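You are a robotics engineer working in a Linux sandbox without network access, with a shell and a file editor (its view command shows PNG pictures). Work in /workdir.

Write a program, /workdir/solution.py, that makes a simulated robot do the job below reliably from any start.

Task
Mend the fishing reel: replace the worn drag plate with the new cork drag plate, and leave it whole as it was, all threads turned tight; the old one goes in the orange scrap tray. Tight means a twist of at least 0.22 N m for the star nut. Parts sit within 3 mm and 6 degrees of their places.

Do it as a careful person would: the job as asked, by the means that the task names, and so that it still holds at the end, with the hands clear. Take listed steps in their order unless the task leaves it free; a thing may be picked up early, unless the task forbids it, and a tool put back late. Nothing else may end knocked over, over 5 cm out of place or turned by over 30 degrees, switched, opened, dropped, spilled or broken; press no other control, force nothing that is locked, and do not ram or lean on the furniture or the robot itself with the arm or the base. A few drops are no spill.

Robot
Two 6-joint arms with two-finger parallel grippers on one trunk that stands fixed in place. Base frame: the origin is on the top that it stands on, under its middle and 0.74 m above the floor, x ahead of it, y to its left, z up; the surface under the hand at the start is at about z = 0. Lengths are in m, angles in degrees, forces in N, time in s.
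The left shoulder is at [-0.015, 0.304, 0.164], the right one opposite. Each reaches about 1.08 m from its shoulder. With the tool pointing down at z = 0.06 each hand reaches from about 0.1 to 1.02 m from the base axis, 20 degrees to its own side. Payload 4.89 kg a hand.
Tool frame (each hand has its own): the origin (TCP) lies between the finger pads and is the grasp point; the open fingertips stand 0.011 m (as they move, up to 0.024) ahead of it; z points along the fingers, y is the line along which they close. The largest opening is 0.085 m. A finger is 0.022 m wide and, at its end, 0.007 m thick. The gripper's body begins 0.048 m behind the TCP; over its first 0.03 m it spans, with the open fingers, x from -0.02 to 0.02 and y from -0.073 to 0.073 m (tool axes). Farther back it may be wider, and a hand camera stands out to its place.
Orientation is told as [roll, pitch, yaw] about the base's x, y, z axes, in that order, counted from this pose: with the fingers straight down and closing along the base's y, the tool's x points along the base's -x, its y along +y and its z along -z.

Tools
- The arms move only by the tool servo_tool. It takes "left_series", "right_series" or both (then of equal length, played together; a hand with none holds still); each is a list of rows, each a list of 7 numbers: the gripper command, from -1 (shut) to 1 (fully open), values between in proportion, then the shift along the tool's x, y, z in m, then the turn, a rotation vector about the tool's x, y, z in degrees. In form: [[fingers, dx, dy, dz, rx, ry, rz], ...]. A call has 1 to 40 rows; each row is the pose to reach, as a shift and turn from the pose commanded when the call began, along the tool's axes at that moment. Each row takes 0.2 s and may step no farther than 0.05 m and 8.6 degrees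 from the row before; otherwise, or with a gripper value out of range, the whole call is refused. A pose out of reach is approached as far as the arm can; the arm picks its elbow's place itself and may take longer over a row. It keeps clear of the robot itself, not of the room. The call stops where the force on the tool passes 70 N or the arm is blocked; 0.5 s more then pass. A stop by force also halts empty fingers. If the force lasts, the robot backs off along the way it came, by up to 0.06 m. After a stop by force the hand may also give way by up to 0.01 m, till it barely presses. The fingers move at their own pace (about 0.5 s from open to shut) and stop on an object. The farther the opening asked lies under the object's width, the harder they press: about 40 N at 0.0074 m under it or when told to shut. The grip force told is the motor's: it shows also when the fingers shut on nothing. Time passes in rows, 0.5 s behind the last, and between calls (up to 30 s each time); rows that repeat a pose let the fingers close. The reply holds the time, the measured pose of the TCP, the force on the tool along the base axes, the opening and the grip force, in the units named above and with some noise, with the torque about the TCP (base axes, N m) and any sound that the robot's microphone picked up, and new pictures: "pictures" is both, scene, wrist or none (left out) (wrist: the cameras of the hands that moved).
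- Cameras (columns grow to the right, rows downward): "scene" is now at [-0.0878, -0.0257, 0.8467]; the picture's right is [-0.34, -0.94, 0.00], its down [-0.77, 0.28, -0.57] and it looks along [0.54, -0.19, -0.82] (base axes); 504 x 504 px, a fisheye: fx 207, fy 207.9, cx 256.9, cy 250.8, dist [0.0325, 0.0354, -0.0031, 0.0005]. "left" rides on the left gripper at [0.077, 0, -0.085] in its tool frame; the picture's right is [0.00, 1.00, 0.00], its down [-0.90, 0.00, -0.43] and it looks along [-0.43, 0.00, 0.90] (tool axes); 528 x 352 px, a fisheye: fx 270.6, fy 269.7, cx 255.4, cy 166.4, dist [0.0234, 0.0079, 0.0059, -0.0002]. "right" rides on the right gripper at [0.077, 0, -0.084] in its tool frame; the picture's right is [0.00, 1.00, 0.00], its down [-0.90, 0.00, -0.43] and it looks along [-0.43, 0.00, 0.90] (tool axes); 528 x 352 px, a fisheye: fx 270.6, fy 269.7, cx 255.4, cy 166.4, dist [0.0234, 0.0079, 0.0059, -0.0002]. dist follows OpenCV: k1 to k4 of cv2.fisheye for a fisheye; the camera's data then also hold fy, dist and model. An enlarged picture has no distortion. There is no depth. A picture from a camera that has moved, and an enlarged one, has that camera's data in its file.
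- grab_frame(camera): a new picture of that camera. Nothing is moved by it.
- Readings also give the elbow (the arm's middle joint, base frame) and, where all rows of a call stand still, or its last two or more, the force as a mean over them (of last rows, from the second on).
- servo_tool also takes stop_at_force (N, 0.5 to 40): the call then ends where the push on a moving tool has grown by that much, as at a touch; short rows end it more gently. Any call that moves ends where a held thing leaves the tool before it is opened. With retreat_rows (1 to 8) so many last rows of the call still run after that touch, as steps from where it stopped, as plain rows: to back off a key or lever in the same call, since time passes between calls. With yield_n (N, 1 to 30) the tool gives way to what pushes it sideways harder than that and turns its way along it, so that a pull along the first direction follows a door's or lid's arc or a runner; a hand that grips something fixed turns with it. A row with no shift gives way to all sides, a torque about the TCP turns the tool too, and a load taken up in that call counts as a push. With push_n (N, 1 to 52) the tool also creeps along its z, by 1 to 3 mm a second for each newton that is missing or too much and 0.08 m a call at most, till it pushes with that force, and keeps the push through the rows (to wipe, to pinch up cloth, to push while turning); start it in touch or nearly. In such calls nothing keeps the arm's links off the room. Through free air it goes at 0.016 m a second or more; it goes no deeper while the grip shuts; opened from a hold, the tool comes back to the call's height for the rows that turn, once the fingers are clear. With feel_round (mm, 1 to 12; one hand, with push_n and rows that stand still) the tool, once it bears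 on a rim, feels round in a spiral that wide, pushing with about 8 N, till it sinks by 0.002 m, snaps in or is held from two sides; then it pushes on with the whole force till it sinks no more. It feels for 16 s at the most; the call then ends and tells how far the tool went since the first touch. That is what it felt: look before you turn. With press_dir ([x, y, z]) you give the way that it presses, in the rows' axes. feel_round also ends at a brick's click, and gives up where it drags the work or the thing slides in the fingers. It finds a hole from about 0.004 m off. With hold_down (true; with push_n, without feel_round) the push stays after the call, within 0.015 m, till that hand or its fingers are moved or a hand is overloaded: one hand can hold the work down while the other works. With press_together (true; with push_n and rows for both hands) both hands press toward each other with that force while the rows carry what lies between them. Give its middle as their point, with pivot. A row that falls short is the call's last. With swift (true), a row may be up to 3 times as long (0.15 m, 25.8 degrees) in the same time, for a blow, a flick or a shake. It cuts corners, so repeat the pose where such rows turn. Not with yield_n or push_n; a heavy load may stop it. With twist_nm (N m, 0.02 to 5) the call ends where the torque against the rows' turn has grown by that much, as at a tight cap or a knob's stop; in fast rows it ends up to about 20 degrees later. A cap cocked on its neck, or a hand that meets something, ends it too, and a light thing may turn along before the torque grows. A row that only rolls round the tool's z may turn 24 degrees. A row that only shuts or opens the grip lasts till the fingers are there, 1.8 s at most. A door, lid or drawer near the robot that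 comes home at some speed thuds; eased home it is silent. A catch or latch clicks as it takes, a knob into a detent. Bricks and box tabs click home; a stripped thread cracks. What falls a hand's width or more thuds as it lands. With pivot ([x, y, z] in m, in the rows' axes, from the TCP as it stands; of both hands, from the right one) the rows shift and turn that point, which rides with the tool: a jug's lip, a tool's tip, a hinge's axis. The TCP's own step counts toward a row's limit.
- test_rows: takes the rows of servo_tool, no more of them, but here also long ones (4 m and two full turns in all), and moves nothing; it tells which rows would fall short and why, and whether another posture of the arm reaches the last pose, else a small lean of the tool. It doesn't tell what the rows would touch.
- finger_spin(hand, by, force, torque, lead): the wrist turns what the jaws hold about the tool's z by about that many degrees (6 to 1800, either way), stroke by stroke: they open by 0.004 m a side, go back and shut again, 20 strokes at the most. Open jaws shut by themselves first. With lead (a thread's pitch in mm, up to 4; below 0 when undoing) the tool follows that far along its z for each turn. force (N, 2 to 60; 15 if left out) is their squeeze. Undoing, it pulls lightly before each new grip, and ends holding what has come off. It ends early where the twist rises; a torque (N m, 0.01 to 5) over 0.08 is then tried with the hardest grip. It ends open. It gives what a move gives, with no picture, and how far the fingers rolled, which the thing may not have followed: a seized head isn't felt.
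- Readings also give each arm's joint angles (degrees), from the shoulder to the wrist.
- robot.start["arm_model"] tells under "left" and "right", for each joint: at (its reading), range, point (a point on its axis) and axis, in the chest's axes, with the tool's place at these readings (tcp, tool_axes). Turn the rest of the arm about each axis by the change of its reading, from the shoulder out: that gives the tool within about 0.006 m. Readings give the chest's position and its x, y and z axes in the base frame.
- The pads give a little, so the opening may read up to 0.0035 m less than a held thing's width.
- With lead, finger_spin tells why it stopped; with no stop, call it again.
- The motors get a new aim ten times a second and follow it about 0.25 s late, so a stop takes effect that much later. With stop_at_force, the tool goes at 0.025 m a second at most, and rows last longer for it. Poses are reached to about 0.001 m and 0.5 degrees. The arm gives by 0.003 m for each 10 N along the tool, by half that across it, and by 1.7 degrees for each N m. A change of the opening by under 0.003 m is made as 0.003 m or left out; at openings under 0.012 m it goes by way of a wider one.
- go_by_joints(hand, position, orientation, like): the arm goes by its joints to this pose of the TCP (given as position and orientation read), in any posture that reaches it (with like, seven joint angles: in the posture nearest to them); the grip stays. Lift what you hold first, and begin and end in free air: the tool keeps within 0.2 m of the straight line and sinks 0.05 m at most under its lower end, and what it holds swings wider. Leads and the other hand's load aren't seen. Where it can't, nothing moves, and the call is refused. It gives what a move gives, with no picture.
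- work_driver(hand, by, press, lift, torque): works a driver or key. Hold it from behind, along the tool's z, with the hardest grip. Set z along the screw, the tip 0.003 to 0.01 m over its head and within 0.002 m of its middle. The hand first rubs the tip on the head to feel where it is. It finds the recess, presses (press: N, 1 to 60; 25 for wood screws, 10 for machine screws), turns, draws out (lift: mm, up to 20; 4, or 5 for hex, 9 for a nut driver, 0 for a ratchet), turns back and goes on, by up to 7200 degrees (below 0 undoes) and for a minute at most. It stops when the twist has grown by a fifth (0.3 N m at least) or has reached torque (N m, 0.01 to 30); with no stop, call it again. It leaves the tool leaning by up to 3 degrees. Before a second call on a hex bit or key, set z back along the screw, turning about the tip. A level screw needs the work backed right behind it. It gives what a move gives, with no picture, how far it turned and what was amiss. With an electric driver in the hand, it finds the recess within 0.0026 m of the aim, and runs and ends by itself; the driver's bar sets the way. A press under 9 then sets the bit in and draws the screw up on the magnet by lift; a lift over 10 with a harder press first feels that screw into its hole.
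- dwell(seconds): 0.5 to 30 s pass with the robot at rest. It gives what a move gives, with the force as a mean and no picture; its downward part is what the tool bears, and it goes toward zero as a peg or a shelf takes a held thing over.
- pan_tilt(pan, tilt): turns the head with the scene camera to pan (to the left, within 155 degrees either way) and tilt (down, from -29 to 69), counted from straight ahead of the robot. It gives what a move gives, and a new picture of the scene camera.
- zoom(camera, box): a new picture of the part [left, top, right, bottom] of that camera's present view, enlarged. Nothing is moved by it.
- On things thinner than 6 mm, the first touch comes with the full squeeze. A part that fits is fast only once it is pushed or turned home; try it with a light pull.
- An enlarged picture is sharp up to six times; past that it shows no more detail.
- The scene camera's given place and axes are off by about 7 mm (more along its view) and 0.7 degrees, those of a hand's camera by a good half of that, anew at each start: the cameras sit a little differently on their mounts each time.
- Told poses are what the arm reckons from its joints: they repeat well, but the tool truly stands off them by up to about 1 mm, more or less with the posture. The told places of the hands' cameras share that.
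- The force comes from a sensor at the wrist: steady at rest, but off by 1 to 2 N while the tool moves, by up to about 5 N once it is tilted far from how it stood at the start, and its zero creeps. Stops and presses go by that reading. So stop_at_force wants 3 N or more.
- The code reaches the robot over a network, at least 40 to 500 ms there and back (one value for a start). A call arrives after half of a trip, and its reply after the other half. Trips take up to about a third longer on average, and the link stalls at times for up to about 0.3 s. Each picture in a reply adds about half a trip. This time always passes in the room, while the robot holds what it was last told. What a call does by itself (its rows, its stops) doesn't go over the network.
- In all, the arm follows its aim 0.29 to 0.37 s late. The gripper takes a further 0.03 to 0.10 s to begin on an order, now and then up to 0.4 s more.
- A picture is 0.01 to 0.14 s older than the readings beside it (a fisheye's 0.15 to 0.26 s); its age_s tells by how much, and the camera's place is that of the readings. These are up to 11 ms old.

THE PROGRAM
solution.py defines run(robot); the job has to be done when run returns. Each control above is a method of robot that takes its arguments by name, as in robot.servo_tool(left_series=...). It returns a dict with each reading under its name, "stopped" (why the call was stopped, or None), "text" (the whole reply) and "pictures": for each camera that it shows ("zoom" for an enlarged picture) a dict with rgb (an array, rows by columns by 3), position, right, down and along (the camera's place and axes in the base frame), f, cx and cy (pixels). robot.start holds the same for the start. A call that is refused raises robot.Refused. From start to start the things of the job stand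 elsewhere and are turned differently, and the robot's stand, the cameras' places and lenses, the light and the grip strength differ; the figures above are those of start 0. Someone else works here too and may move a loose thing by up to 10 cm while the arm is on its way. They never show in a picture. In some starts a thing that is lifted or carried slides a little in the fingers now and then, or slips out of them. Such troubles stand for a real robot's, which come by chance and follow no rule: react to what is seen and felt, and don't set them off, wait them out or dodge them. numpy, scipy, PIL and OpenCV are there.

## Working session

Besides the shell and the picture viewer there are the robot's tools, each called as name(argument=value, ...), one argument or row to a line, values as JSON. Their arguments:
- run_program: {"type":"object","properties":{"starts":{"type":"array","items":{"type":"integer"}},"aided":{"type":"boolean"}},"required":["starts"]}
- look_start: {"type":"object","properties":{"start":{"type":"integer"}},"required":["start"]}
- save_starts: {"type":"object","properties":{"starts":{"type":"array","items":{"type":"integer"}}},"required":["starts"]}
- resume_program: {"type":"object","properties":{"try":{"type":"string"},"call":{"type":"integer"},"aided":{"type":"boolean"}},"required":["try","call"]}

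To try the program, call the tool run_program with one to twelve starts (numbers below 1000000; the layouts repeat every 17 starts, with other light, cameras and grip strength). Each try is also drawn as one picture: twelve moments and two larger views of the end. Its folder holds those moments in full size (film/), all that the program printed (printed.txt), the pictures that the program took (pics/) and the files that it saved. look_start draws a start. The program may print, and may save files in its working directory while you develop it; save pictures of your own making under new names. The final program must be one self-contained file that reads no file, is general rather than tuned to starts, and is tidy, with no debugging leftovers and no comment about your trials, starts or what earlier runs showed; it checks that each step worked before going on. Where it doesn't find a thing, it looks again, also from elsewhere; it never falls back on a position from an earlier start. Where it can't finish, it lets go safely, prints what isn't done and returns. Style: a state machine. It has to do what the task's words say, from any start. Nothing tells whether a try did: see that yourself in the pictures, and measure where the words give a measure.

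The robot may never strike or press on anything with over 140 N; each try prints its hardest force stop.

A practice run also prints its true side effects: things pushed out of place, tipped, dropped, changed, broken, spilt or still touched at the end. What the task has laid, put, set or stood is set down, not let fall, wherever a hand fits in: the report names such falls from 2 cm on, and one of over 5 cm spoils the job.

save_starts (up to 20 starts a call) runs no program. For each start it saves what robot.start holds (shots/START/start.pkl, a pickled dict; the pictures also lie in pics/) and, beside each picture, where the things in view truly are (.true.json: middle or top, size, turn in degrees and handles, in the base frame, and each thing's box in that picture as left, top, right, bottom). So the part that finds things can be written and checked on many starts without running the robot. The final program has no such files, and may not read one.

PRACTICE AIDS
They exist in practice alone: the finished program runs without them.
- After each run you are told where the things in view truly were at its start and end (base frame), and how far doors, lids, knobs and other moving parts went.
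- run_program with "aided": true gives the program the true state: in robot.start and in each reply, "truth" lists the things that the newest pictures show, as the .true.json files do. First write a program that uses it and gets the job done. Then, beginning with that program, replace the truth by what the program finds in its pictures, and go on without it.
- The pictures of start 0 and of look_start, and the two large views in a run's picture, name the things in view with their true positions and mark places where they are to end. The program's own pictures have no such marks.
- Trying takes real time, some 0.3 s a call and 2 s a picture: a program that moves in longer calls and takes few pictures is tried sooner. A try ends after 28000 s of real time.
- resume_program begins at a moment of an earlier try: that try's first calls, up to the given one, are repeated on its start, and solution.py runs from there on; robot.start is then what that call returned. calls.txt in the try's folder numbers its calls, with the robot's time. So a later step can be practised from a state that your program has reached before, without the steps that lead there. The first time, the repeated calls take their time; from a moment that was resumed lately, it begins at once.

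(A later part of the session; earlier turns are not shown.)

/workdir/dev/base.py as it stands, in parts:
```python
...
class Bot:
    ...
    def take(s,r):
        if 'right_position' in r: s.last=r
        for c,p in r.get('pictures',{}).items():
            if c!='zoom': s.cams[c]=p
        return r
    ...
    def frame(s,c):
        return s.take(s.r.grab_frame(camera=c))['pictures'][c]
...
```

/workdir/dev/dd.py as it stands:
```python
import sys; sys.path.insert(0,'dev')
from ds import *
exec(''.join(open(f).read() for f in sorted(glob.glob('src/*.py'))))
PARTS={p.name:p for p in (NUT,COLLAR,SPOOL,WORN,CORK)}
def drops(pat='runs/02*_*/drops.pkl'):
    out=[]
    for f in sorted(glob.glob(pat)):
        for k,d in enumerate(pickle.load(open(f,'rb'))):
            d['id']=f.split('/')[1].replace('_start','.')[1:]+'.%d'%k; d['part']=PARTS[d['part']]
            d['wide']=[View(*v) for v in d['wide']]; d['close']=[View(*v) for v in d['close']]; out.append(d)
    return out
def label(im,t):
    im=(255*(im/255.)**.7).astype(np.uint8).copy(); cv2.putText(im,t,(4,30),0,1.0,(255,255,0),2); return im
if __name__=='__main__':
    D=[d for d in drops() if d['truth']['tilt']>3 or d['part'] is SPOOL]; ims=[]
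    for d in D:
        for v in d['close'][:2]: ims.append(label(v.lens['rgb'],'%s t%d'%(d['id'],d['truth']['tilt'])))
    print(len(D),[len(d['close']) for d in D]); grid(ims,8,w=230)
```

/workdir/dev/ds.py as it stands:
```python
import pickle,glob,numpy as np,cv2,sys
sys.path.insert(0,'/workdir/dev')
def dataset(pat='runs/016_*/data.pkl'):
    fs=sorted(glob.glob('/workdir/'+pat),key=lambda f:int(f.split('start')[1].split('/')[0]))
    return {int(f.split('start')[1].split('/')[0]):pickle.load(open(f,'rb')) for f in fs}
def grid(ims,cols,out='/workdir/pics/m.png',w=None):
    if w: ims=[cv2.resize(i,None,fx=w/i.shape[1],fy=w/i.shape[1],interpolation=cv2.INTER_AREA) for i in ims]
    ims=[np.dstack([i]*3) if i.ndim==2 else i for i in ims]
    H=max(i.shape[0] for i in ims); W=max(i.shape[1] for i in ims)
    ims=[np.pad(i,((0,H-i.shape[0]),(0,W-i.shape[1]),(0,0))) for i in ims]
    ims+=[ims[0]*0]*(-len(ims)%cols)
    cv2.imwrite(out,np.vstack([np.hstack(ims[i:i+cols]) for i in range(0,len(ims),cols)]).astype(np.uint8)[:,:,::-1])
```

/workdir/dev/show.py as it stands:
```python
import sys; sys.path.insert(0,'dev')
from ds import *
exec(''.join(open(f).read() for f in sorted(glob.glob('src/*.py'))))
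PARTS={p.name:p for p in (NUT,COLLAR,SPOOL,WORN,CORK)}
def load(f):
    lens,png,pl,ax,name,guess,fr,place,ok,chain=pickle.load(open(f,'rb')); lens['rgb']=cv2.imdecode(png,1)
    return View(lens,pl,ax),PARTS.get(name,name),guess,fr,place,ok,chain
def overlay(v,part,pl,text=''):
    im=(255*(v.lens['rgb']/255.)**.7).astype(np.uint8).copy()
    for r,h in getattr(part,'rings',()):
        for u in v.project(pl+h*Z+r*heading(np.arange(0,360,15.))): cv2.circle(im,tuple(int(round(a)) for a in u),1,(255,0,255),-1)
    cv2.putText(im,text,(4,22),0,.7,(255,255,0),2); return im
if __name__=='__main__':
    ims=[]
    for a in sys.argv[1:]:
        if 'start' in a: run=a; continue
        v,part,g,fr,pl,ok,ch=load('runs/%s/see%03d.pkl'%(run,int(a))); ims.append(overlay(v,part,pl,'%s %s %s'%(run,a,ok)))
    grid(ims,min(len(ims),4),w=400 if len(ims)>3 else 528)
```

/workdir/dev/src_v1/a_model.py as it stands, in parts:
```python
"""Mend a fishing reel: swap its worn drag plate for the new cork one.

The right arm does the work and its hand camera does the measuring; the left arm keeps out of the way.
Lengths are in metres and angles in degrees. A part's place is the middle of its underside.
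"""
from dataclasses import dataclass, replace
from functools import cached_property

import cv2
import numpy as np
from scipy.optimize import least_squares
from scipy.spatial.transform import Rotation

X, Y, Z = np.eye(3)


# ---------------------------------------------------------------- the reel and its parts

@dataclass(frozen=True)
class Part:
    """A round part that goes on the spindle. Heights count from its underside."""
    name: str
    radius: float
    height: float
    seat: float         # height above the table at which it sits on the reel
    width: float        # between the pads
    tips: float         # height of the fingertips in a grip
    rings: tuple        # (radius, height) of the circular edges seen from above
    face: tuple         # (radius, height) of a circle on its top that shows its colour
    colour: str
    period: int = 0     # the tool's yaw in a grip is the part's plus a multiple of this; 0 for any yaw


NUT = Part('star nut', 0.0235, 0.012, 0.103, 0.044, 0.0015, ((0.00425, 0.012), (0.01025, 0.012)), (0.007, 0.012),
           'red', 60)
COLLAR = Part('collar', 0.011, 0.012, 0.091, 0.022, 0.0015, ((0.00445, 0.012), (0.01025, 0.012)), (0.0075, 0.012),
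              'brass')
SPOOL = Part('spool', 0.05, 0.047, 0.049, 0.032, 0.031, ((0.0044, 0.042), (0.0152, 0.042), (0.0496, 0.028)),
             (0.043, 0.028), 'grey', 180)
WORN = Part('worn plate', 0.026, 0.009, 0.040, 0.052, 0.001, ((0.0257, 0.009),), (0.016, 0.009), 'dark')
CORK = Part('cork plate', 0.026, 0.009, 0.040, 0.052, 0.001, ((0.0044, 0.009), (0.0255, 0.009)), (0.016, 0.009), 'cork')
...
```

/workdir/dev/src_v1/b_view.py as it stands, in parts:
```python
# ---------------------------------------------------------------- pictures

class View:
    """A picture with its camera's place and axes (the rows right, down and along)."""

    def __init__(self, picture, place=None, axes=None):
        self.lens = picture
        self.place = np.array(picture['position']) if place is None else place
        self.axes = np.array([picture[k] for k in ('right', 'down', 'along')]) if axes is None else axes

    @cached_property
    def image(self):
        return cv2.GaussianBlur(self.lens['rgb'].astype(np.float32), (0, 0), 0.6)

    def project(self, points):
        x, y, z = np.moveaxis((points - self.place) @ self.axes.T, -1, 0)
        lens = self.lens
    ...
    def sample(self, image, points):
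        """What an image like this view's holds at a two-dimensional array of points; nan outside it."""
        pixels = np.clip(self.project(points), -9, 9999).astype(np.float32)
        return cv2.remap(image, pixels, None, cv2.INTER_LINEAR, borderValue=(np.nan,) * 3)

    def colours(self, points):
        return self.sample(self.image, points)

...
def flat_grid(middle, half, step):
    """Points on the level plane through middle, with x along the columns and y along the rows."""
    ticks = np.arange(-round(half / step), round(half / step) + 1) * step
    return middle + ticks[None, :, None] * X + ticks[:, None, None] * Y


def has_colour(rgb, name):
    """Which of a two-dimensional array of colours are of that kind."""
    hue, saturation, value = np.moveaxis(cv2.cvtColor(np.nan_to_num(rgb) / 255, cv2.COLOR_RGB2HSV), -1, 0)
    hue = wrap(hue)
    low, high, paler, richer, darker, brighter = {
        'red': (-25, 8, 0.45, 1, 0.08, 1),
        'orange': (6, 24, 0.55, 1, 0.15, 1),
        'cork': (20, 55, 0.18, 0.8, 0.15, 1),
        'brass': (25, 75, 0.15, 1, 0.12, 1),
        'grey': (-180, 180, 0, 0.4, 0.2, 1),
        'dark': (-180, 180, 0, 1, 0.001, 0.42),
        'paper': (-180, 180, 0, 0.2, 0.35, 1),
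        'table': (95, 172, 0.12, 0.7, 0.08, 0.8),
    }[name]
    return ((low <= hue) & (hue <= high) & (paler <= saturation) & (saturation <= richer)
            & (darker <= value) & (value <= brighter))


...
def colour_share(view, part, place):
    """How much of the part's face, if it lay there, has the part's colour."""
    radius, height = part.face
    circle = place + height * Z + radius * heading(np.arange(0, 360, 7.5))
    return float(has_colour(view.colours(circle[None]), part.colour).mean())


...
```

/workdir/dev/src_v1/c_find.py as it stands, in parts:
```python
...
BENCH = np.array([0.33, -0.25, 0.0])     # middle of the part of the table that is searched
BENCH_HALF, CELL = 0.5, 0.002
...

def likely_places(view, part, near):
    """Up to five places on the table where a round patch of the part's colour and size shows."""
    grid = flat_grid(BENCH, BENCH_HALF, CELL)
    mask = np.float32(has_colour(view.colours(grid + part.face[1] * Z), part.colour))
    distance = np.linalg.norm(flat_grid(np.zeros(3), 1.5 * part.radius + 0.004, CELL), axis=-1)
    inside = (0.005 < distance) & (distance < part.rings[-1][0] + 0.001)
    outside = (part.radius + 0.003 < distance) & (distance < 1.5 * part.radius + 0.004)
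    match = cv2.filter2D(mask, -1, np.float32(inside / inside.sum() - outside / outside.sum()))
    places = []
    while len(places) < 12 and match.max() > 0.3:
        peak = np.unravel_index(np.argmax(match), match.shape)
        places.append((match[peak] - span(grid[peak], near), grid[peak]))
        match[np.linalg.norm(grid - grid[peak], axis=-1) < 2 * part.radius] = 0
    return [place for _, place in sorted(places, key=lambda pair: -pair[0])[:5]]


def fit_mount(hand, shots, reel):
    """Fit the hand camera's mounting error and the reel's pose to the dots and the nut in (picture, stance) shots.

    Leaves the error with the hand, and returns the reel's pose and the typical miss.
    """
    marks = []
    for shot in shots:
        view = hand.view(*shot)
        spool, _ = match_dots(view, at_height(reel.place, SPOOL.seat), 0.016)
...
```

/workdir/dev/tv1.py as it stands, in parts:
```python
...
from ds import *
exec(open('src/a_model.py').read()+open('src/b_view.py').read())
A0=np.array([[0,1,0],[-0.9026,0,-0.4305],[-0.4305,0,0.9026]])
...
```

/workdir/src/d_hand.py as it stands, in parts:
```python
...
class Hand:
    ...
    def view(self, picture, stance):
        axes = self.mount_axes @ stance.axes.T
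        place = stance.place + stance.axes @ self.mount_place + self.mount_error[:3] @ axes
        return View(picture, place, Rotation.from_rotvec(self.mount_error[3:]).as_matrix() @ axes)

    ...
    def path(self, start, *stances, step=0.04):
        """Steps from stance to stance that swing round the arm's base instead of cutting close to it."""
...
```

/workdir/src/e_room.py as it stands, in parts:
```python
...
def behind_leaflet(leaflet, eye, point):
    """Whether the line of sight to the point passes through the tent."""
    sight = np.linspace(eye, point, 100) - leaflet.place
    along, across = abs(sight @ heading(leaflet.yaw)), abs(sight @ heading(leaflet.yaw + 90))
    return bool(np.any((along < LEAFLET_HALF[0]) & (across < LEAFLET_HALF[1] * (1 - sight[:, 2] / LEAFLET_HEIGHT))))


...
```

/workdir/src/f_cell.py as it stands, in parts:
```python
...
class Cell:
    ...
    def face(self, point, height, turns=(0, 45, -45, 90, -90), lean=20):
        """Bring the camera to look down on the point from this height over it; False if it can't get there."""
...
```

View /workdir/pics/m.png

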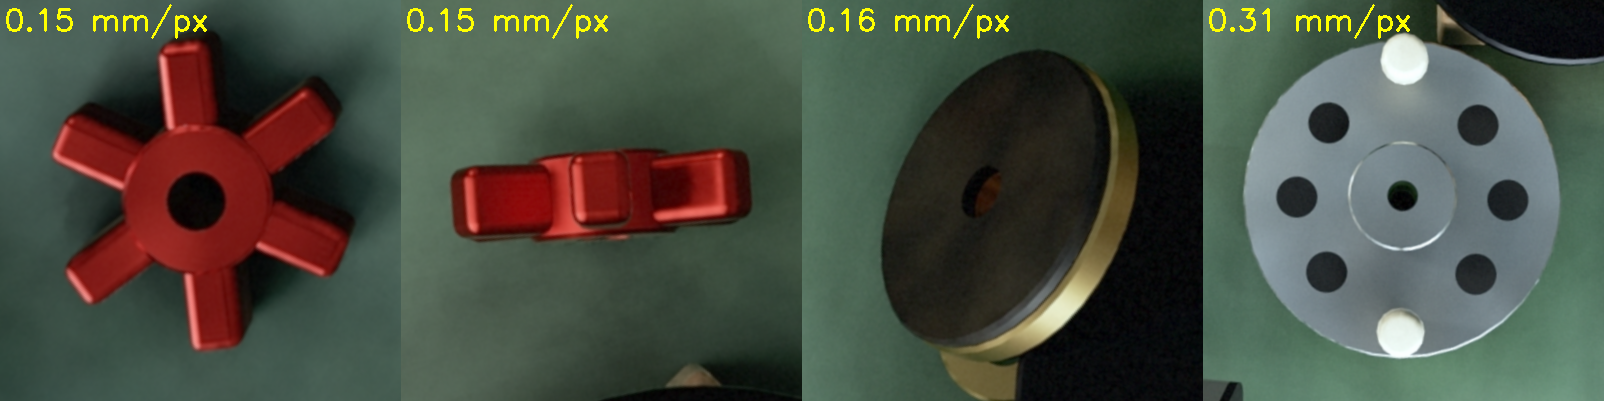

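```bash
cd /workdir; python - <<'E'
def sub(f,a,b):
    s=open(f).read(); assert s.count(a)==1,(f,a,s.count(a)); open(f,'w').write(s.replace(a,b))
def between(f,a,z,b):
    s=open(f).read(); i=s.index(a); j=s.index(z,i); open(f,'w').write(s[:i]+b+s[j:])
open('src/a_model.py','w').write('''"""Mend a fishing reel: swap its worn drag plate for the new cork one.

The right arm does the work and its hand camera does the measuring; the left arm keeps out of the way.
Lengths are in metres and angles in degrees. A part's place is the middle of its underside.
"""
from dataclasses import dataclass, replace
from functools import cached_property
from itertools import product

import cv2
import numpy as np
from scipy.optimize import least_squares
from scipy.spatial.transform import Rotation

X, Y, Z = np.eye(3)


# ---------------------------------------------------------------- geometry

def heading(angle):
    """Horizontal unit vectors at these angles from the x axis."""
    angle = np.radians(angle)
    return np.stack([np.cos(angle), np.sin(angle), np.zeros_like(angle)], -1)


def bearing(vector):
    return np.degrees(np.arctan2(vector[1], vector[0]))


def wrap(angle, period=360):
    return (angle + period / 2) % period - period / 2


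def unit(vector):
    return vector / np.linalg.norm(vector)


def at_height(point, z):
    return np.array([point[0], point[1], z])


def span(a, b):
    """Horizontal distance between two points."""
    return float(np.hypot(a[0] - b[0], a[1] - b[1]))


def turned(*angles, order='xyz'):
    return Rotation.from_euler(order, angles, degrees=True).as_matrix()


@dataclass
class Pose:
    """Where a thing is: it is turned by yaw about its own axis, which leans by tilt toward the bearing fall."""
    place: np.ndarray
    yaw: float = 0.0
    tilt: float = 0.0
    fall: float = 0.0

    @property
    def axes(self):
        return turned(self.yaw - self.fall, self.tilt, self.fall, order='zyz')

    def points(self, own):
        """Points of the thing's own frame in the base frame."""
        return self.place + own @ self.axes.T


@dataclass(frozen=True)
class Stance:
    """A pose of the tool. The yaw is not wrapped, so it also tells how the wrist is wound.

    A positive lean swings the fingertips to the camera's side.
    """
    place: np.ndarray
    yaw: float
    lean: float = 0.0
    roll: float = 0.0

    @cached_property
    def axes(self):
        return turned(self.roll, self.lean, self.yaw) * (-1, 1, -1)

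    def moved(self, by):
        return replace(self, place=self.place + by)

    def at(self, z):
        return replace(self, place=at_height(self.place, z))


def fingertip(opening):
    """How far the fingertips stand ahead of the TCP."""
    return np.sqrt(0.0575 ** 2 - (opening / 2 - 0.0057) ** 2) - 0.033


# ---------------------------------------------------------------- the reel and its parts

def drum(radius, bottom, top, middle=0.0):
    """A cylinder, as the corners of its two faces."""
    outline = middle + radius * heading(np.arange(0, 360, 15.0))
    return np.array([outline + bottom * Z, outline + top * Z])


def nut_arm(angle):
    corners = [out * heading(angle) + side * heading(angle + 90)
               for out, side in ((0.0102, -0.004), (0.023, -0.004), (0.023, 0.004), (0.0102, 0.004))]
    return np.array([corners + 0.001 * Z, corners + 0.011 * Z])


@dataclass(frozen=True, eq=False)
class Part:
    """A round part that goes on the spindle. Heights count from its underside."""
    name: str
    radius: float
    height: float
    seat: float         # height above the table at which it sits on the reel
    width: float        # between the pads
    tips: float         # height of the fingertips in a grip
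    rings: tuple        # (radius, height) of the circular edges seen from above
    face: tuple         # (radius, height) of a circle on its top that shows its colour
    colours: tuple      # that of its top comes first
    shape: tuple        # prisms
    period: int = 0     # the tool's yaw in a grip is the part's plus a multiple of this; 0 for any yaw
    two_faced: bool = False     # either side may be up


SPINDLE_TOP, BORE = 0.1145, 0.0044
PITCH, THREAD_START = 0.00125, 0.1105      # the nut rests at that height before its thread takes
DOT_CIRCLE, DOT_RADIUS, DOT_HEIGHT = 0.033, 0.00645, 0.028
DOT_ANGLES = np.array([45, 90, 135, 225, 270, 315])
TRAY_HALF, TRAY_HEIGHT, TRAY_FLOOR = np.array([0.065, 0.055]), 0.02, 0.004
LEAFLET_HALF, LEAFLET_HEIGHT = np.array([0.21, 0.0965]), 0.265

NUT = Part('star nut', radius=0.0235, height=0.012, seat=0.103, width=0.044, tips=0.0015,
           rings=((0.00425, 0.012), (0.01025, 0.012)), face=(0.007, 0.012), colours=('red',),
           shape=(drum(0.011, 0, 0.012), *map(nut_arm, range(0, 360, 60))), period=60, two_faced=True)
COLLAR = Part('collar', radius=0.011, height=0.012, seat=0.091, width=0.022, tips=0.0015,
              rings=((0.00445, 0.012), (0.01025, 0.012)), face=(0.0075, 0.012), colours=('brass',),
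              shape=(drum(0.011, 0, 0.012),), two_faced=True)
SPOOL = Part('spool', radius=0.05, height=0.047, seat=0.049, width=0.032, tips=0.031,
             rings=((0.0044, 0.042), (0.0152, 0.042), (0.0496, 0.028)), face=(0.043, 0.028), colours=('grey', 'line'),
             shape=(drum(0.05, 0, 0.003), drum(0.043, 0.003, 0.025), drum(0.05, 0.025, 0.028), drum(0.016, 0.028, 0.042),
                    *(drum(0.007, 0.028, 0.047, 0.04 * side) for side in (X, -X)),
                    *(drum(DOT_RADIUS, 0.028, 0.0282, DOT_CIRCLE * way) for way in heading(DOT_ANGLES))), period=180)
CORK = Part('cork plate', radius=0.026, height=0.009, seat=0.040, width=0.052, tips=0.001,
            rings=((0.0044, 0.009), (0.0255, 0.009)), face=(0.016, 0.009), colours=('cork', 'brass'),
            shape=(drum(0.026, 0, 0.009),))
WORN = replace(CORK, name='worn plate', rings=((0.0257, 0.009),), colours=('dark', 'brass'), two_faced=True)


''')
sub('src/b_view.py',"""def has_colour(rgb, name):
    \"\"\"Which of a two-dimensional array of colours are of that kind.\"\"\"
    hue, saturation, value = np.moveaxis(cv2.cvtColor(np.nan_to_num(rgb) / 255, cv2.COLOR_RGB2HSV), -1, 0)
    hue = wrap(hue)
    low, high, paler, richer, darker, brighter = {
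        'red': (-25, 8, 0.45, 1, 0.08, 1),
        'orange': (6, 24, 0.55, 1, 0.15, 1),
        'cork': (20, 55, 0.18, 0.8, 0.15, 1),
        'brass': (25, 75, 0.15, 1, 0.12, 1),
        'grey': (-180, 180, 0, 0.4, 0.2, 1),
        'dark': (-180, 180, 0, 1, 0.001, 0.42),
        'paper': (-180, 180, 0, 0.2, 0.35, 1),
        'table': (95, 172, 0.12, 0.7, 0.08, 0.8),
    }[name]
    return ((low <= hue) & (hue <= high) & (paler <= saturation) & (saturation <= richer)
            & (darker <= value) & (value <= brighter))
""","""def has_colour(rgb, *names):
    \"\"\"Which of a two-dimensional array of colours are of one of these kinds.\"\"\"
    hsv = cv2.cvtColor(np.nan_to_num(rgb) / 255, cv2.COLOR_RGB2HSV)
    hsv[..., 0] = wrap(hsv[..., 0])
    return np.any([cv2.inRange(hsv, *np.array(COLOURS[name]).T) for name in names], axis=0)
""")
sub('src/b_view.py',"""pictures

class View""","""pictures

COLOURS = {     # ranges of hue, saturation and value
    'red': ((-25, 8), (0.45, 1), (0.08, 1)),
    'orange': ((6, 24), (0.55, 1), (0.15, 1)),
    'cork': ((20, 55), (0.18, 0.8), (0.15, 1)),
    'brass': ((25, 75), (0.15, 1), (0.12, 1)),
    'line': ((60, 100), (0.35, 1), (0.15, 1)),
    'grey': ((-180, 180), (0, 0.4), (0.2, 1)),
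    'dark': ((-180, 180), (0, 1), (0.001, 0.42)),
    'paper': ((-180, 180), (0, 0.2), (0.35, 1)),
    'table': ((95, 172), (0.12, 0.7), (0.08, 0.8)),
}


class View""")
sub('src/b_view.py','part.colour).mean()','part.colours[0]).mean()')
open('src/c_match.py','w').write('''# ---------------------------------------------------------------- a part in any pose

def part_mask(rgb, part):
    return np.float32(has_colour(rgb, *part.colours) & ~has_colour(rgb, 'table'))


def edge_field(image, faint):
    """The edges of an image as two channels: their strength, from 0 to 1, times the cosine and sine of twice their angle."""
    dx, dy = (np.atleast_3d(cv2.Sobel(image, -1, *way, scale=1 / 8)) for way in ((1, 0), (0, 1)))
    strength = np.sqrt((dx ** 2 + dy ** 2).sum(-1)) + 1e-6
    return np.dstack([(dx ** 2 - dy ** 2).sum(-1), (2 * dx * dy).sum(-1)]) / (strength * (strength + faint))[..., None]


class Patch:
    """A square of a view, drawn on the plane that faces the camera at a point, for matching with a part's shape."""

    def __init__(self, view, part, middle, reach, step):
        self.eye, self.part, self.middle, self.step = view.place, part, middle, step
        along = unit(middle - view.place)
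        right = unit(np.cross(view.axes[1], along))
        self.axes = np.array([right, np.cross(along, right), along])
        self.size = int(1.25 * np.hypot(part.radius, part.height / 2) / step) + 3
        self.reach = int(1.8 * reach / step) + 2
        side = 2 * (self.size + self.reach) + 1
        ticks = (np.arange(3 * side) - (3 * side - 1) / 2) * step / 3
        rgb = view.colours(middle + ticks[None, :, None] * self.axes[0] + ticks[:, None, None] * self.axes[1])
        mask, shades = (cv2.resize(image, (side, side), interpolation=cv2.INTER_AREA)
                        for image in (part_mask(rgb, part), np.log(rgb + 25)))
        edges = cv2.GaussianBlur(np.nan_to_num(edge_field(shades, 0.07)), (0, 0), 0.7)
        self.features = np.dstack([edges, mask]).astype(np.float32)

    def pixels(self, points):
        """Where points show, in pixels from the middle."""
        local = (points - self.eye) @ self.axes.T
        return local[..., :2] / local[..., 2:] * np.linalg.norm(self.middle - self.eye) / self.step

    def drawing(self, pose):
        """The part's prisms in shades of their own, the nearer over the farther, on black."""
        part, eye = self.part, (self.eye - pose.place) @ pose.axes
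        near, facing = int(eye[2] > part.height / 2), np.sign(eye[2] - part.height / 2)
        pieces = sorted(part.shape, key=lambda prism: (round(facing * prism[1 - near, 0, 2], 4) * (part is SPOOL),
                                                       prism.mean((0, 1)) @ eye))
        side = 2 * self.size + 1
        image = np.zeros((2 * side, 2 * side), np.uint8)
        end = part.shape[3 * near * (part is SPOOL)][near, 0, 2]
        for k, prism in enumerate([*pieces, drum(BORE, end, end)]):
            corners = np.int32(8 * (2 * self.pixels(pose.points(prism)) + side - 0.5))
            cv2.fillConvexPoly(image, cv2.convexHull(corners.reshape(-1, 2)), 60 + 40 * (k % 2), shift=3)
            cv2.fillConvexPoly(image, corners[near], 150 + 45 * (k % 3), shift=3)
        return [cv2.resize(np.float32(layer), (side, side), interpolation=cv2.INTER_AREA) for layer in (image, image > 0)]

    def match(self, pose):
        """How well the part shows in this pose, for each shift of it in the patch."""
        shades, body = self.drawing(pose)
        edges = edge_field(shades, 8) * np.where(cv2.erode(body, None) < 0.99, 1, 0.4)[..., None]
        rim = cv2.dilate(body, None, iterations=max(self.size // 7, 1)) - body
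        template = np.dstack([edges / np.linalg.norm(edges, axis=-1).sum(), (body / body.sum() - rim / rim.sum()) / 2])
        return cv2.matchTemplate(self.features, template.astype(np.float32), cv2.TM_CCORR)


def match_part(views, part, middle, reach, step, turns):
    """For each (yaw, tilt, fall), the best match of the part with its middle near that point; the best first."""
    patches = [Patch(view, part, middle, reach, step) for view in views]
    ticks = np.arange(-round(reach / step), round(reach / step) + 1) * step
    shifts = np.stack(np.meshgrid(ticks, ticks, ticks), -1).reshape(-1, 3)
    cells = [np.ravel_multi_index(np.int32(patch.pixels(middle + shifts) + patch.reach + 0.5).T[::-1],
                                  (2 * patch.reach + 1,) * 2, mode='clip') for patch in patches]
    corners, fits = np.concatenate([prism.reshape(-1, 3) for prism in part.shape]), []
    for turn in turns:
        pose = Pose(middle, *turn)
        pose.place = pose.points(-part.height / 2 * Z)
        score = np.mean([patch.match(pose).ravel()[cell] for patch, cell in zip(patches, cells)], axis=0)
        score -= 30 * np.maximum(-step - pose.points(corners)[:, 2].min() - shifts[:, 2], 0)
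        best = np.argmax(score)
        fits.append((float(score[best]), replace(pose, place=pose.place + shifts[best])))
    return sorted(fits, key=lambda fit: -fit[0])


def nearby_turns(part, pose, angle):
    """The pose's (yaw, tilt, fall), and those of the poses that differ from it by this angle about its own axes."""
    for change in product((0, -angle, angle), (0, -angle, angle), (0, -angle, angle) if part.period else (0,)):
        axes = pose.axes @ turned(*change)
        tilt, fall = np.degrees(np.arccos(np.clip(axes[2, 2], -1, 1))), bearing(axes[:, 2])
        yield bearing((Pose(Z, 0, tilt, fall).axes.T @ axes)[:, 0]), tilt, fall


def locate(views, part, middle, reach):
    """The best match of the part near a point, however it may lie, and its pose then."""
    turns = [(yaw, tilt, fall) for tilt in range(0, 181 if part is SPOOL else 91, 15)
             for fall in np.linspace(0, 360, int(24 * np.sin(np.radians(tilt))) + 1, endpoint=False)
             for yaw in range(0, part.period or 1, 30 if part is SPOOL else 15)]
    step, rough, fits = part.radius / 10, [], []
    for _, pose in match_part(views, part, middle, reach, step, turns):
        if len(rough) < 4 and all(pose.axes[:, 2] @ other.axes[:, 2] < 0.93
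                                  or np.linalg.norm(pose.place - other.place) > part.radius / 2 for other in rough):
            rough.append(pose)
    for pose in rough:
        for angle, fineness in ((10, 16), (6, 24), (3, 32), (2, 32)):
            score, pose = match_part(views, part, pose.points(part.height / 2 * Z), 5 * part.radius / fineness,
                                     part.radius / fineness, nearby_turns(part, pose, angle))[0]
        fits.append((score, pose))
    return max(fits, key=lambda fit: fit[0])


''')
E
cat > dev/tm1.py <<'E'
import sys,time; sys.path.insert(0,'dev')
from dd import *
def draw(v,part,pose,t):
    im=label(v.lens['rgb'],t)
    for pr in part.shape:
        for f in pr: cv2.polylines(im,[np.int32(v.project(pose.points(f)))],True,(255,0,255),1)
    return im
rng=np.random.default_rng(0); ims=[]
for d in drops():
    if len(sys.argv)>1 and d['id'] not in sys.argv and d['part'].name[:4] not in sys.argv: continue
    c=np.array(d['truth']['centre']); part=d['part']; t=time.time()
    if not d['close']: continue
    s,p=locate(d['close'],part,c+rng.uniform(-.012,.012,3),.02)
    e=(p.points(part.height/2*Z)-c)*1000; tt=d['truth']['tilt']; tt=tt if part is SPOOL else min(tt,180-tt)
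    bad=np.linalg.norm(e)>3 or abs(min(p.tilt,180 if part is SPOOL else 180-p.tilt)-tt)>8
    print(d['id'],part.name[:4],len(d['close']),'s%.2f'%s,np.round(e).astype(int),'tilt %.0f/%.0f'%(p.tilt,tt),'%.0fs'%(time.time()-t),'BAD' if bad else '',flush=True)
    if bad: ims+=[draw(v,part,p,d['id']) for v in d['close']]
if ims: grid(ims,6,w=300)
E
timeout 550 python dev/tm1.py
```

```text
20.0.0 star 3 s0.83 [0 0 1] tilt 4/0 16s 
20.0.1 coll 3 s0.90 [0 0 1] tilt 1/0 6s 
20.1.0 star 3 s0.83 [0 0 0] tilt 2/0 16s 
20.1.1 coll 3 s0.92 [ 1  1 -2] tilt 1/0 6s 
20.12.0 star 3 s0.78 [-1  0  0] tilt 3/0 15s 
20.12.1 coll 3 s0.85 [0 0 0] tilt 2/0 6s 
20.15.0 star 3 s0.82 [ 0 -1  0] tilt 2/0 15s 
20.15.1 coll 3 s0.89 [ 0  0 -1] tilt 0/0 5s 
20.4.0 star 3 s0.74 [-1  1 -1] tilt 1/0 15s 
20.4.1 coll 3 s0.90 [-1  0 -1] tilt 0/0 5s 
20.6.0 star 3 s0.79 [0 0 0] tilt 1/0 15s 
20.6.1 coll 3 s0.91 [ 1  0 -1] tilt 2/0 5s 
21.0.0 star 3 s0.80 [ 0 -1  0] tilt 2/0 16s 
21.0.1 star 2 s0.78 [ 0 -1  0] tilt 2/0 10s 
21.0.2 star 2 s0.80 [ 0 -1  0] tilt 3/0 10s 
21.0.3 coll 2 s0.86 [ 0 -1  1] tilt 91/90 4s 
21.0.4 spoo 3 s1.09 [-1  0  2] tilt 156/157 27s 
21.0.5 worn 2 s0.82 [-1  0  1] tilt 16/13 3s 
21.0.6 cork 2 s1.13 [0 0 0] tilt 18/13 3s 
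21.1.0 star 3 s0.82 [1 0 0] tilt 1/0 16s 
21.1.1 star 3 s0.77 [1 0 0] tilt 2/0 15s 
21.1.2 star 3 s0.79 [ 0 -1  0] tilt 89/90 15s 
21.1.3 coll 3 s0.86 [ 0  0 -1] tilt 92/90 5s 
21.15.0 star 3 s0.77 [0 0 0] tilt 1/0 16s 
21.15.1 star 3 s0.81 [1 0 0] tilt 2/0 16s 
21.4.0 star 3 s0.76 [ 0  0 -2] tilt 91/90 16s 
21.4.1 coll 3 s0.32 [-1  0  0] tilt 2/0 6s 
21.4.2 spoo 3 s0.97 [0 0 1] tilt 22/20 31s 
21.4.3 worn 3 s0.62 [ 1  0 -1] tilt 36/33 5s 
21.6.0 star 3 s0.75 [ 0 -1  0] tilt 90/90 16s 
21.6.1 coll 3 s0.98 [-1  0  0] tilt 1/0 6s 
21.6.2 coll 3 s1.00 [0 0 0] tilt 0/0 6s 
21.6.3 coll 3 s0.68 [0 0 0] tilt 4/0 6s 
21.6.4 spoo 3 s0.86 [-1  0  0] tilt 2/0 37s 
21.6.5 spoo 3 s0.95 [ 0  0 -1] tilt 0/0 40s 
21.6.6 worn 3 s0.84 [0 0 1] tilt 4/0 6s 
21.6.7 worn 3 s0.81 [-1  0 -1] tilt 51/50 6s 
21.6.8 cork 3 s1.15 [-1  0  0] tilt 2/0 6s 
21.6.9 cork 3 s1.15 [-1 -1  0] tilt 3/0 5s 
21.6.10 cork 3 s1.14 [0 0 0] tilt 3/0 5s 
```

```bash
cd /workdir; python - <<'E'
def sub(f,a,b):
    s=open(f).read(); assert s.count(a)==1,(f,a,s.count(a)); open(f,'w').write(s.replace(a,b))
def between(f,a,z,b):
    s=open(f).read(); i=s.index(a); j=s.index(z,i); open(f,'w').write(s[:i]+b+s[j:])
sub('src/a_model.py','''@dataclass
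class Pose''','''@dataclass(frozen=True)
class Pose''')
sub('src/a_model.py','''    @property
    def axes(self):
        return turned(self.yaw -''','''    @cached_property
    def axes(self):
        return turned(self.yaw -''')
between('src/a_model.py','def nut_arm','@dataclass(frozen=True, eq','''def nut_arm(angle):
    """A bar from the nut's hub outward, with as many corners as a drum."""
    corners = [out * heading(angle) + side * heading(angle + 90)
               for out, side in ((0.0102, -0.004), (0.023, -0.004), (0.023, 0.004), (0.0102, 0.004))]
    return np.repeat([corners + 0.001 * Z, corners + 0.011 * Z], 6, axis=1)


''')
sub('src/a_model.py','''    shape: tuple        # prisms
''','''    shape: tuple        # prisms, the one with the bore first
''')
sub('src/a_model.py','''             shape=(drum(0.05, 0, 0.003), drum(0.043, 0.003, 0.025), drum(0.05, 0.025, 0.028), drum(0.016, 0.028, 0.042),
''','''             shape=(drum(0.016, 0, 0.042), drum(0.05, 0, 0.003), drum(0.043, 0.003, 0.025), drum(0.05, 0.025, 0.028),
''')
sub('src/a_model.py','drum(0.016, 0, 0.042), drum(0.05, 0, 0.003)','drum(0.016, 0.028, 0.042), drum(0.05, 0, 0.003)')
between('src/c_match.py','    def drawing','    def match','''    def drawing(self, pose):
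        """The part's prisms in shades of their own, the nearer over the farther, and the outline that they fill."""
        prisms, eye = np.array(self.part.shape), (self.eye - pose.place) @ pose.axes
        near = int(eye[2] > self.part.height / 2)
        layers = np.round(prisms[:, 0, 0, 2], 2) * (2 * near - 1)
        order = np.lexsort([prisms.mean((1, 2)) @ eye, layers])
        bore = drum(BORE, *[near * prisms[0, 1, 0, 2]] * 2)
        side = 2 * self.size + 1
        image = np.zeros((2 * side, 2 * side), np.uint8)
        outlines = np.int32(8 * (2 * self.pixels(pose.points(np.array([*prisms[order], bore]))) + side - 0.5))
        for k, corners in enumerate(outlines):
            cv2.fillConvexPoly(image, cv2.convexHull(corners.reshape(-1, 2)), 60 + 40 * (k % 2), shift=3)
            cv2.fillConvexPoly(image, corners[near], 150 + 45 * (k % 3), shift=3)
        return [cv2.resize(np.float32(layer), (side, side), interpolation=cv2.INTER_AREA) for layer in (image, image > 0)]

''')
between('src/c_match.py','    corners, fits =','    return sorted(fits','''    corners, fits = np.reshape(part.shape, (-1, 3)), []
    for turn in turns:
        pose = Pose(middle - part.height / 2 * Pose(middle, *turn).axes[:, 2], *turn)
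        score = sum(patch.match(pose).take(cell) for patch, cell in zip(patches, cells)) / len(patches)
        score[shifts[:, 2] < -pose.points(corners)[:, 2].min() - step] = -1
        best = np.argmax(score)
        fits.append((float(score[best]), replace(pose, place=pose.place + shifts[best])))
''')
sub('src/c_match.py','30 if part is SPOOL else 15)]','60 if part is SPOOL else 20)]')
between('src/c_find.py','def likely_places','def fit_mount','')
s=open('src/c_match.py').read()
s+='''def likely_places(views, part, near, leaflet):
    """The middles of patches of about the part's colour and size on which the views agree, the likeliest first."""
    cell = 0.004
    distance = np.linalg.norm(flat_grid(np.zeros(3), 1.5 * part.radius + 2 * cell, cell), axis=-1)
    inside, outside = distance < part.radius, abs(distance - 1.25 * part.radius - cell) < 0.25 * part.radius + cell / 2
    kernel = np.float32(inside / inside.sum() - outside / outside.sum())
    masks = [cv2.blur(part_mask(view.image, part), (3, 3)) for view in views]
    grids = np.array([flat_grid(BENCH + z * Z, BENCH_HALF, cell) for z in np.arange(part.face[1] / 2, 0.125, 0.01)])
    match = np.array([np.median([cv2.filter2D(np.nan_to_num(view.sample(mask, grid)), -1, kernel)
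                                 for view, mask in zip(views, masks)], axis=0) for grid in grids]) - grids[..., 2]
    places = []
    while len(places) < 12 and match.max() > 0.08:
        peak = np.unravel_index(np.argmax(match), match.shape)
        if not behind_leaflet(leaflet, grids[peak] + 0.3 * Z, grids[peak] - 0.02 * Z):
            places.append((match[peak] - 1.5 * span(grids[peak], near), grids[peak]))
        match[:, np.linalg.norm((grids[0] - grids[peak])[..., :2], axis=-1) < part.radius + 0.015] = 0
    return [place for _, place in sorted(places, key=lambda pair: -pair[0])]


'''
open('src/c_match.py','w').write(s)
E
cat > dev/tm2.py <<'E'
import sys,time; sys.path.insert(0,'dev')
from dd import *
for d in drops():
    if len(sys.argv)>1 and d['id'] not in sys.argv and d['part'].name[:4] not in sys.argv: continue
    c=np.array(d['truth']['centre']); part=d['part']; t=time.time()
    near=at_height((c+d['reel'][0])/2,0)
    vs=d['wide'][:3]
    ps=likely_places(vs,part,near,Pose(*d['leaflet'])); t1=time.time()-t
    rank=[k for k,p in enumerate(ps) if span(p,c)<.02]
    out='%s %s n%d rank%s %s %.0fs'%(d['id'],part.name[:4],len(ps),rank,np.round((ps[rank[0]]-c)*1000).astype(int) if rank else '',t1)
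    t=time.time(); sc=[]
    for k,p in enumerate(ps[:3]):
        s,q=locate(vs,part,p,.02); sc.append(('*' if np.linalg.norm(q.points(part.height/2*Z)-c)<.005 else '')+'%.2f'%s)
    print(out,sc,'%.0fs'%(time.time()-t),flush=True)
E
(timeout 570 python dev/tm2.py star spoo > /tmp/a.txt 2>&1 &  OMP_NUM_THREADS=1 timeout 570 python dev/tm2.py coll worn cork > /tmp/b.txt 2>&1; wait); cat /tmp/a.txt /tmp/b.txt
```

```text
20.0.0 star n2 rank[0] [ 0 -1  0] 1s ['*0.83', '0.37'] 25s
20.1.0 star n2 rank[0] [0 0 0] 1s ['*0.84', '0.24'] 25s
20.12.0 star n1 rank[0] [0 0 0] 1s ['*0.76'] 13s
20.15.0 star n4 rank[0] [3 0 0] 1s ['*0.86', '0.37', '0.29'] 38s
20.4.0 star n6 rank[0] [ 3  0 -4] 1s ['*0.64', '0.45', '0.50'] 39s
20.6.0 star n1 rank[0] [-1  0  0] 1s ['*0.78'] 12s
21.0.0 star n2 rank[0] [0 1 0] 1s ['*0.86', '0.33'] 24s
21.0.1 star n1 rank[0] [ 0 -2  0] 1s ['*0.80'] 12s
21.0.2 star n1 rank[0] [0 0 0] 1s ['*0.61'] 12s
21.0.4 spoo n12 rank[0] [ 0 -5 21] 1s ['*1.03', '0.27', '0.16'] 47s
21.1.0 star n2 rank[0] [ 2 -2  0] 1s ['*0.87', '0.19'] 25s
21.1.1 star n2 rank[0] [-2  1  0] 1s ['*0.90', '0.19'] 24s
21.1.2 star n1 rank[0] [ -3  -4 -17] 1s ['*0.77'] 12s
21.15.0 star n6 rank[0] [2 3 0] 1s ['*0.87', '0.33', '0.60'] 37s
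21.15.1 star n3 rank[0] [0 1 0] 1s ['*0.62', '0.28', '0.31'] 36s
21.4.0 star n5 rank[0] [  0   2 -20] 1s ['*0.52', '0.46', '0.41'] 36s
21.4.2 spoo n12 rank[0] [-4  4 -5] 1s ['0.99', '0.29', '0.20'] 42s
21.6.0 star n1 rank[0] [  1  -1 -16] 1s ['*0.55'] 13s
21.6.4 spoo n12 rank[0] [-2  0  0] 1s ['*0.91', '0.21', '0.27'] 46s
20.0.1 coll n12 rank[0] [ -2   1 -11] 1s ['*0.70', '0.50', '0.64'] 18s
20.1.1 coll n12 rank[0] [-1 -1 -1] 1s ['*0.78', '0.43', '0.53'] 18s
20.12.1 coll n12 rank[0] [1 0 9] 1s ['*0.59', '0.43', '0.58'] 18s
20.15.1 coll n12 rank[0] [ 2  0 19] 1s ['*0.77', '0.47', '0.63'] 18s
20.4.1 coll n12 rank[0] [1 1 9] 1s ['*0.59', '0.37', '0.40'] 17s
20.6.1 coll n12 rank[0] [ 1 -2 -1] 1s ['*0.73', '0.48', '0.52'] 18s
21.0.3 coll n12 rank[0] [ 1 -3 -5] 1s ['*0.84', '0.43', '0.41'] 18s
21.0.5 worn n12 rank[1] [3 2 4] 1s ['1.14', '*0.71', '0.55'] 14s
21.0.6 cork n12 rank[0] [0 0 0] 1s ['*1.13', '0.59', '0.47'] 14s
21.1.3 coll n12 rank[0] [  0  -3 -32] 1s ['*0.74', '0.51', '0.48'] 18s
21.4.1 coll n12 rank[]  1s ['0.47', '0.52', '0.33'] 18s
21.4.3 worn n12 rank[0] [ -8   6 -10] 1s ['*0.59', '0.46', '0.43'] 14s
21.6.1 coll n12 rank[0] [-1  1  0] 1s ['*0.86', '0.43', '0.39'] 18s
21.6.2 coll n7 rank[0] [-2  1  0] 1s ['*0.88', '0.40', '0.30'] 17s
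21.6.3 coll n12 rank[0] [-1 -2 10] 1s ['*0.47', '0.49', '0.34'] 18s
21.6.6 worn n12 rank[1] [ 4  1 -1] 1s ['1.12', '*0.73', '0.38'] 14s
21.6.7 worn n12 rank[1] [  5   4 -18] 1s ['1.13', '*0.83', '0.39'] 15s
21.6.8 cork n2 rank[0] [-2 -2 -1] 1s ['*1.21', '0.64'] 10s
21.6.9 cork n4 rank[0] [-1  1 -1] 1s ['*1.20', '0.71', '0.49'] 14s
21.6.10 cork n4 rank[0] [ 0 -1 -1] 1s ['*1.21', '0.63', '0.28'] 14s
```

```bash
cd /workdir; python - <<'E'
import sys; sys.path.insert(0,'dev')
from show import *
import collections
for run in sorted(glob.glob('runs/019_*')+glob.glob('runs/021_*')+glob.glob('runs/018_*')):
    st=collections.defaultdict(list)
    for f in sorted(glob.glob(run+'/see*.pkl')):
        v,part,g,fr,pl,ok,ch=load(f)
        if ok and part in (CORK,COLLAR):
            r,h=part.face; c=v.colours((pl+h*Z+r*heading(np.arange(0,360,3.)))[None]); hsv=cv2.cvtColor(np.nan_to_num(c)/255,cv2.COLOR_RGB2HSV)[0]
            st[part.name].append([*np.median(hsv,0),np.median(abs(np.log(hsv[:,2]+.01)-np.log(np.roll(hsv[:,2],3)+.01)))])
    print(run[5:],' | '.join('%s h%.0f-%.0f s%.2f-%.2f v%.2f-%.2f tex%.3f-%.3f'%(k[:4],*np.array([np.min(x,0),np.max(x,0)]).T.ravel()) for k,x in st.items()))
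E
python dev/show.py 019_start2 17 18 19 20; grep -A22 "!! check_seat" runs/019_start2/log.txt | grep -v "  test" | cut -c1-190 | grep "see\|=="
```

```text
018_start1 cork h33-33 s0.53-0.53 v0.60-0.60 tex0.026-0.026
019_start0 cork h32-32 s0.50-0.50 v0.60-0.60 tex0.025-0.025 | coll h41-42 s0.61-0.62 v0.25-0.29 tex0.018-0.027
019_start10 cork h34-40 s0.35-0.51 v0.72-0.87 tex0.008-0.028 | coll h39-43 s0.50-0.65 v0.30-0.73 tex0.010-0.036
019_start13 cork h30-32 s0.57-0.64 v0.39-0.76 tex0.025-0.054 | coll h38-40 s0.63-0.68 v0.27-0.42 tex0.024-0.033
019_start15 cork h33-38 s0.48-0.55 v0.70-0.82 tex0.014-0.035 | coll h41-42 s0.60-0.63 v0.34-0.44 tex0.013-0.024
019_start16 cork h32-38 s0.48-0.60 v0.46-0.77 tex0.015-0.063 | coll h40-41 s0.60-0.65 v0.31-0.50 tex0.012-0.069
019_start2 cork h32-35 s0.50-0.61 v0.38-0.67 tex0.023-0.051 | coll h44-45 s0.57-0.60 v0.31-0.36 tex0.011-0.027
019_start4 cork h33-33 s0.56-0.56 v0.65-0.65 tex0.017-0.017 | coll h39-39 s0.68-0.69 v0.26-0.27 tex0.021-0.040
019_start8 cork h29-31 s0.58-0.66 v0.27-0.49 tex0.036-0.068 | coll h40-42 s0.63-0.73 v0.19-0.29 tex0.017-0.049
021_start0 cork h31-33 s0.49-0.51 v0.58-0.66 tex0.022-0.028 | coll h41-42 s0.61-0.62 v0.25-0.29 tex0.016-0.028
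021_start1 cork h33-33 s0.53-0.53 v0.60-0.60 tex0.022-0.022 | coll h40-40 s0.63-0.64 v0.30-0.34 tex0.018-0.022
021_start12 cork h37-37 s0.49-0.49 v0.99-0.99 tex0.008-0.008
021_start15 cork h38-38 s0.48-0.48 v0.79-0.79 tex0.016-0.016
021_start4 cork h33-33 s0.56-0.56 v0.65-0.65 tex0.016-0.016 | coll h39-39 s0.68-0.68 v0.29-0.30 tex0.020-0.037
021_start6 cork h34-39 s0.47-0.55 v0.37-0.70 tex0.020-0.062 | coll h45-46 s0.60-0.71 v0.17-0.26 tex0.019-0.049
== recover cork plate call 186
   see19 recover/see_on_spindle/see cork plate OK [250.0 -173.3 41.7] off [-0.6 0.1 -35.6] edge [0.32 0.54] col 1.00 yaw 0.0
== check_seat cork plate call 191
   see20 check_seat/see_on_spindle/see cork plate OK [250.0 -173.2 42.0] off [-0.6 0.1 -35.3] edge [0.3  0.55] col 1.00 yaw 0.0
== fetch spool call 192
   see21 fetch/see spool OK [509.5 -191.4 0.0] off [-0.1 0.2 0.0] edge [0.82 0.5  0.58] col 0.94 yaw 15.0
   see22 fetch/check_hold spool OK [510.2 -192.4 20.1] off [0.3 -0.2 0.0] edge [0.82 0.55 0.53] col 0.83 yaw 14.8
== put_on spool call 201
== check_seat spool call 206
```

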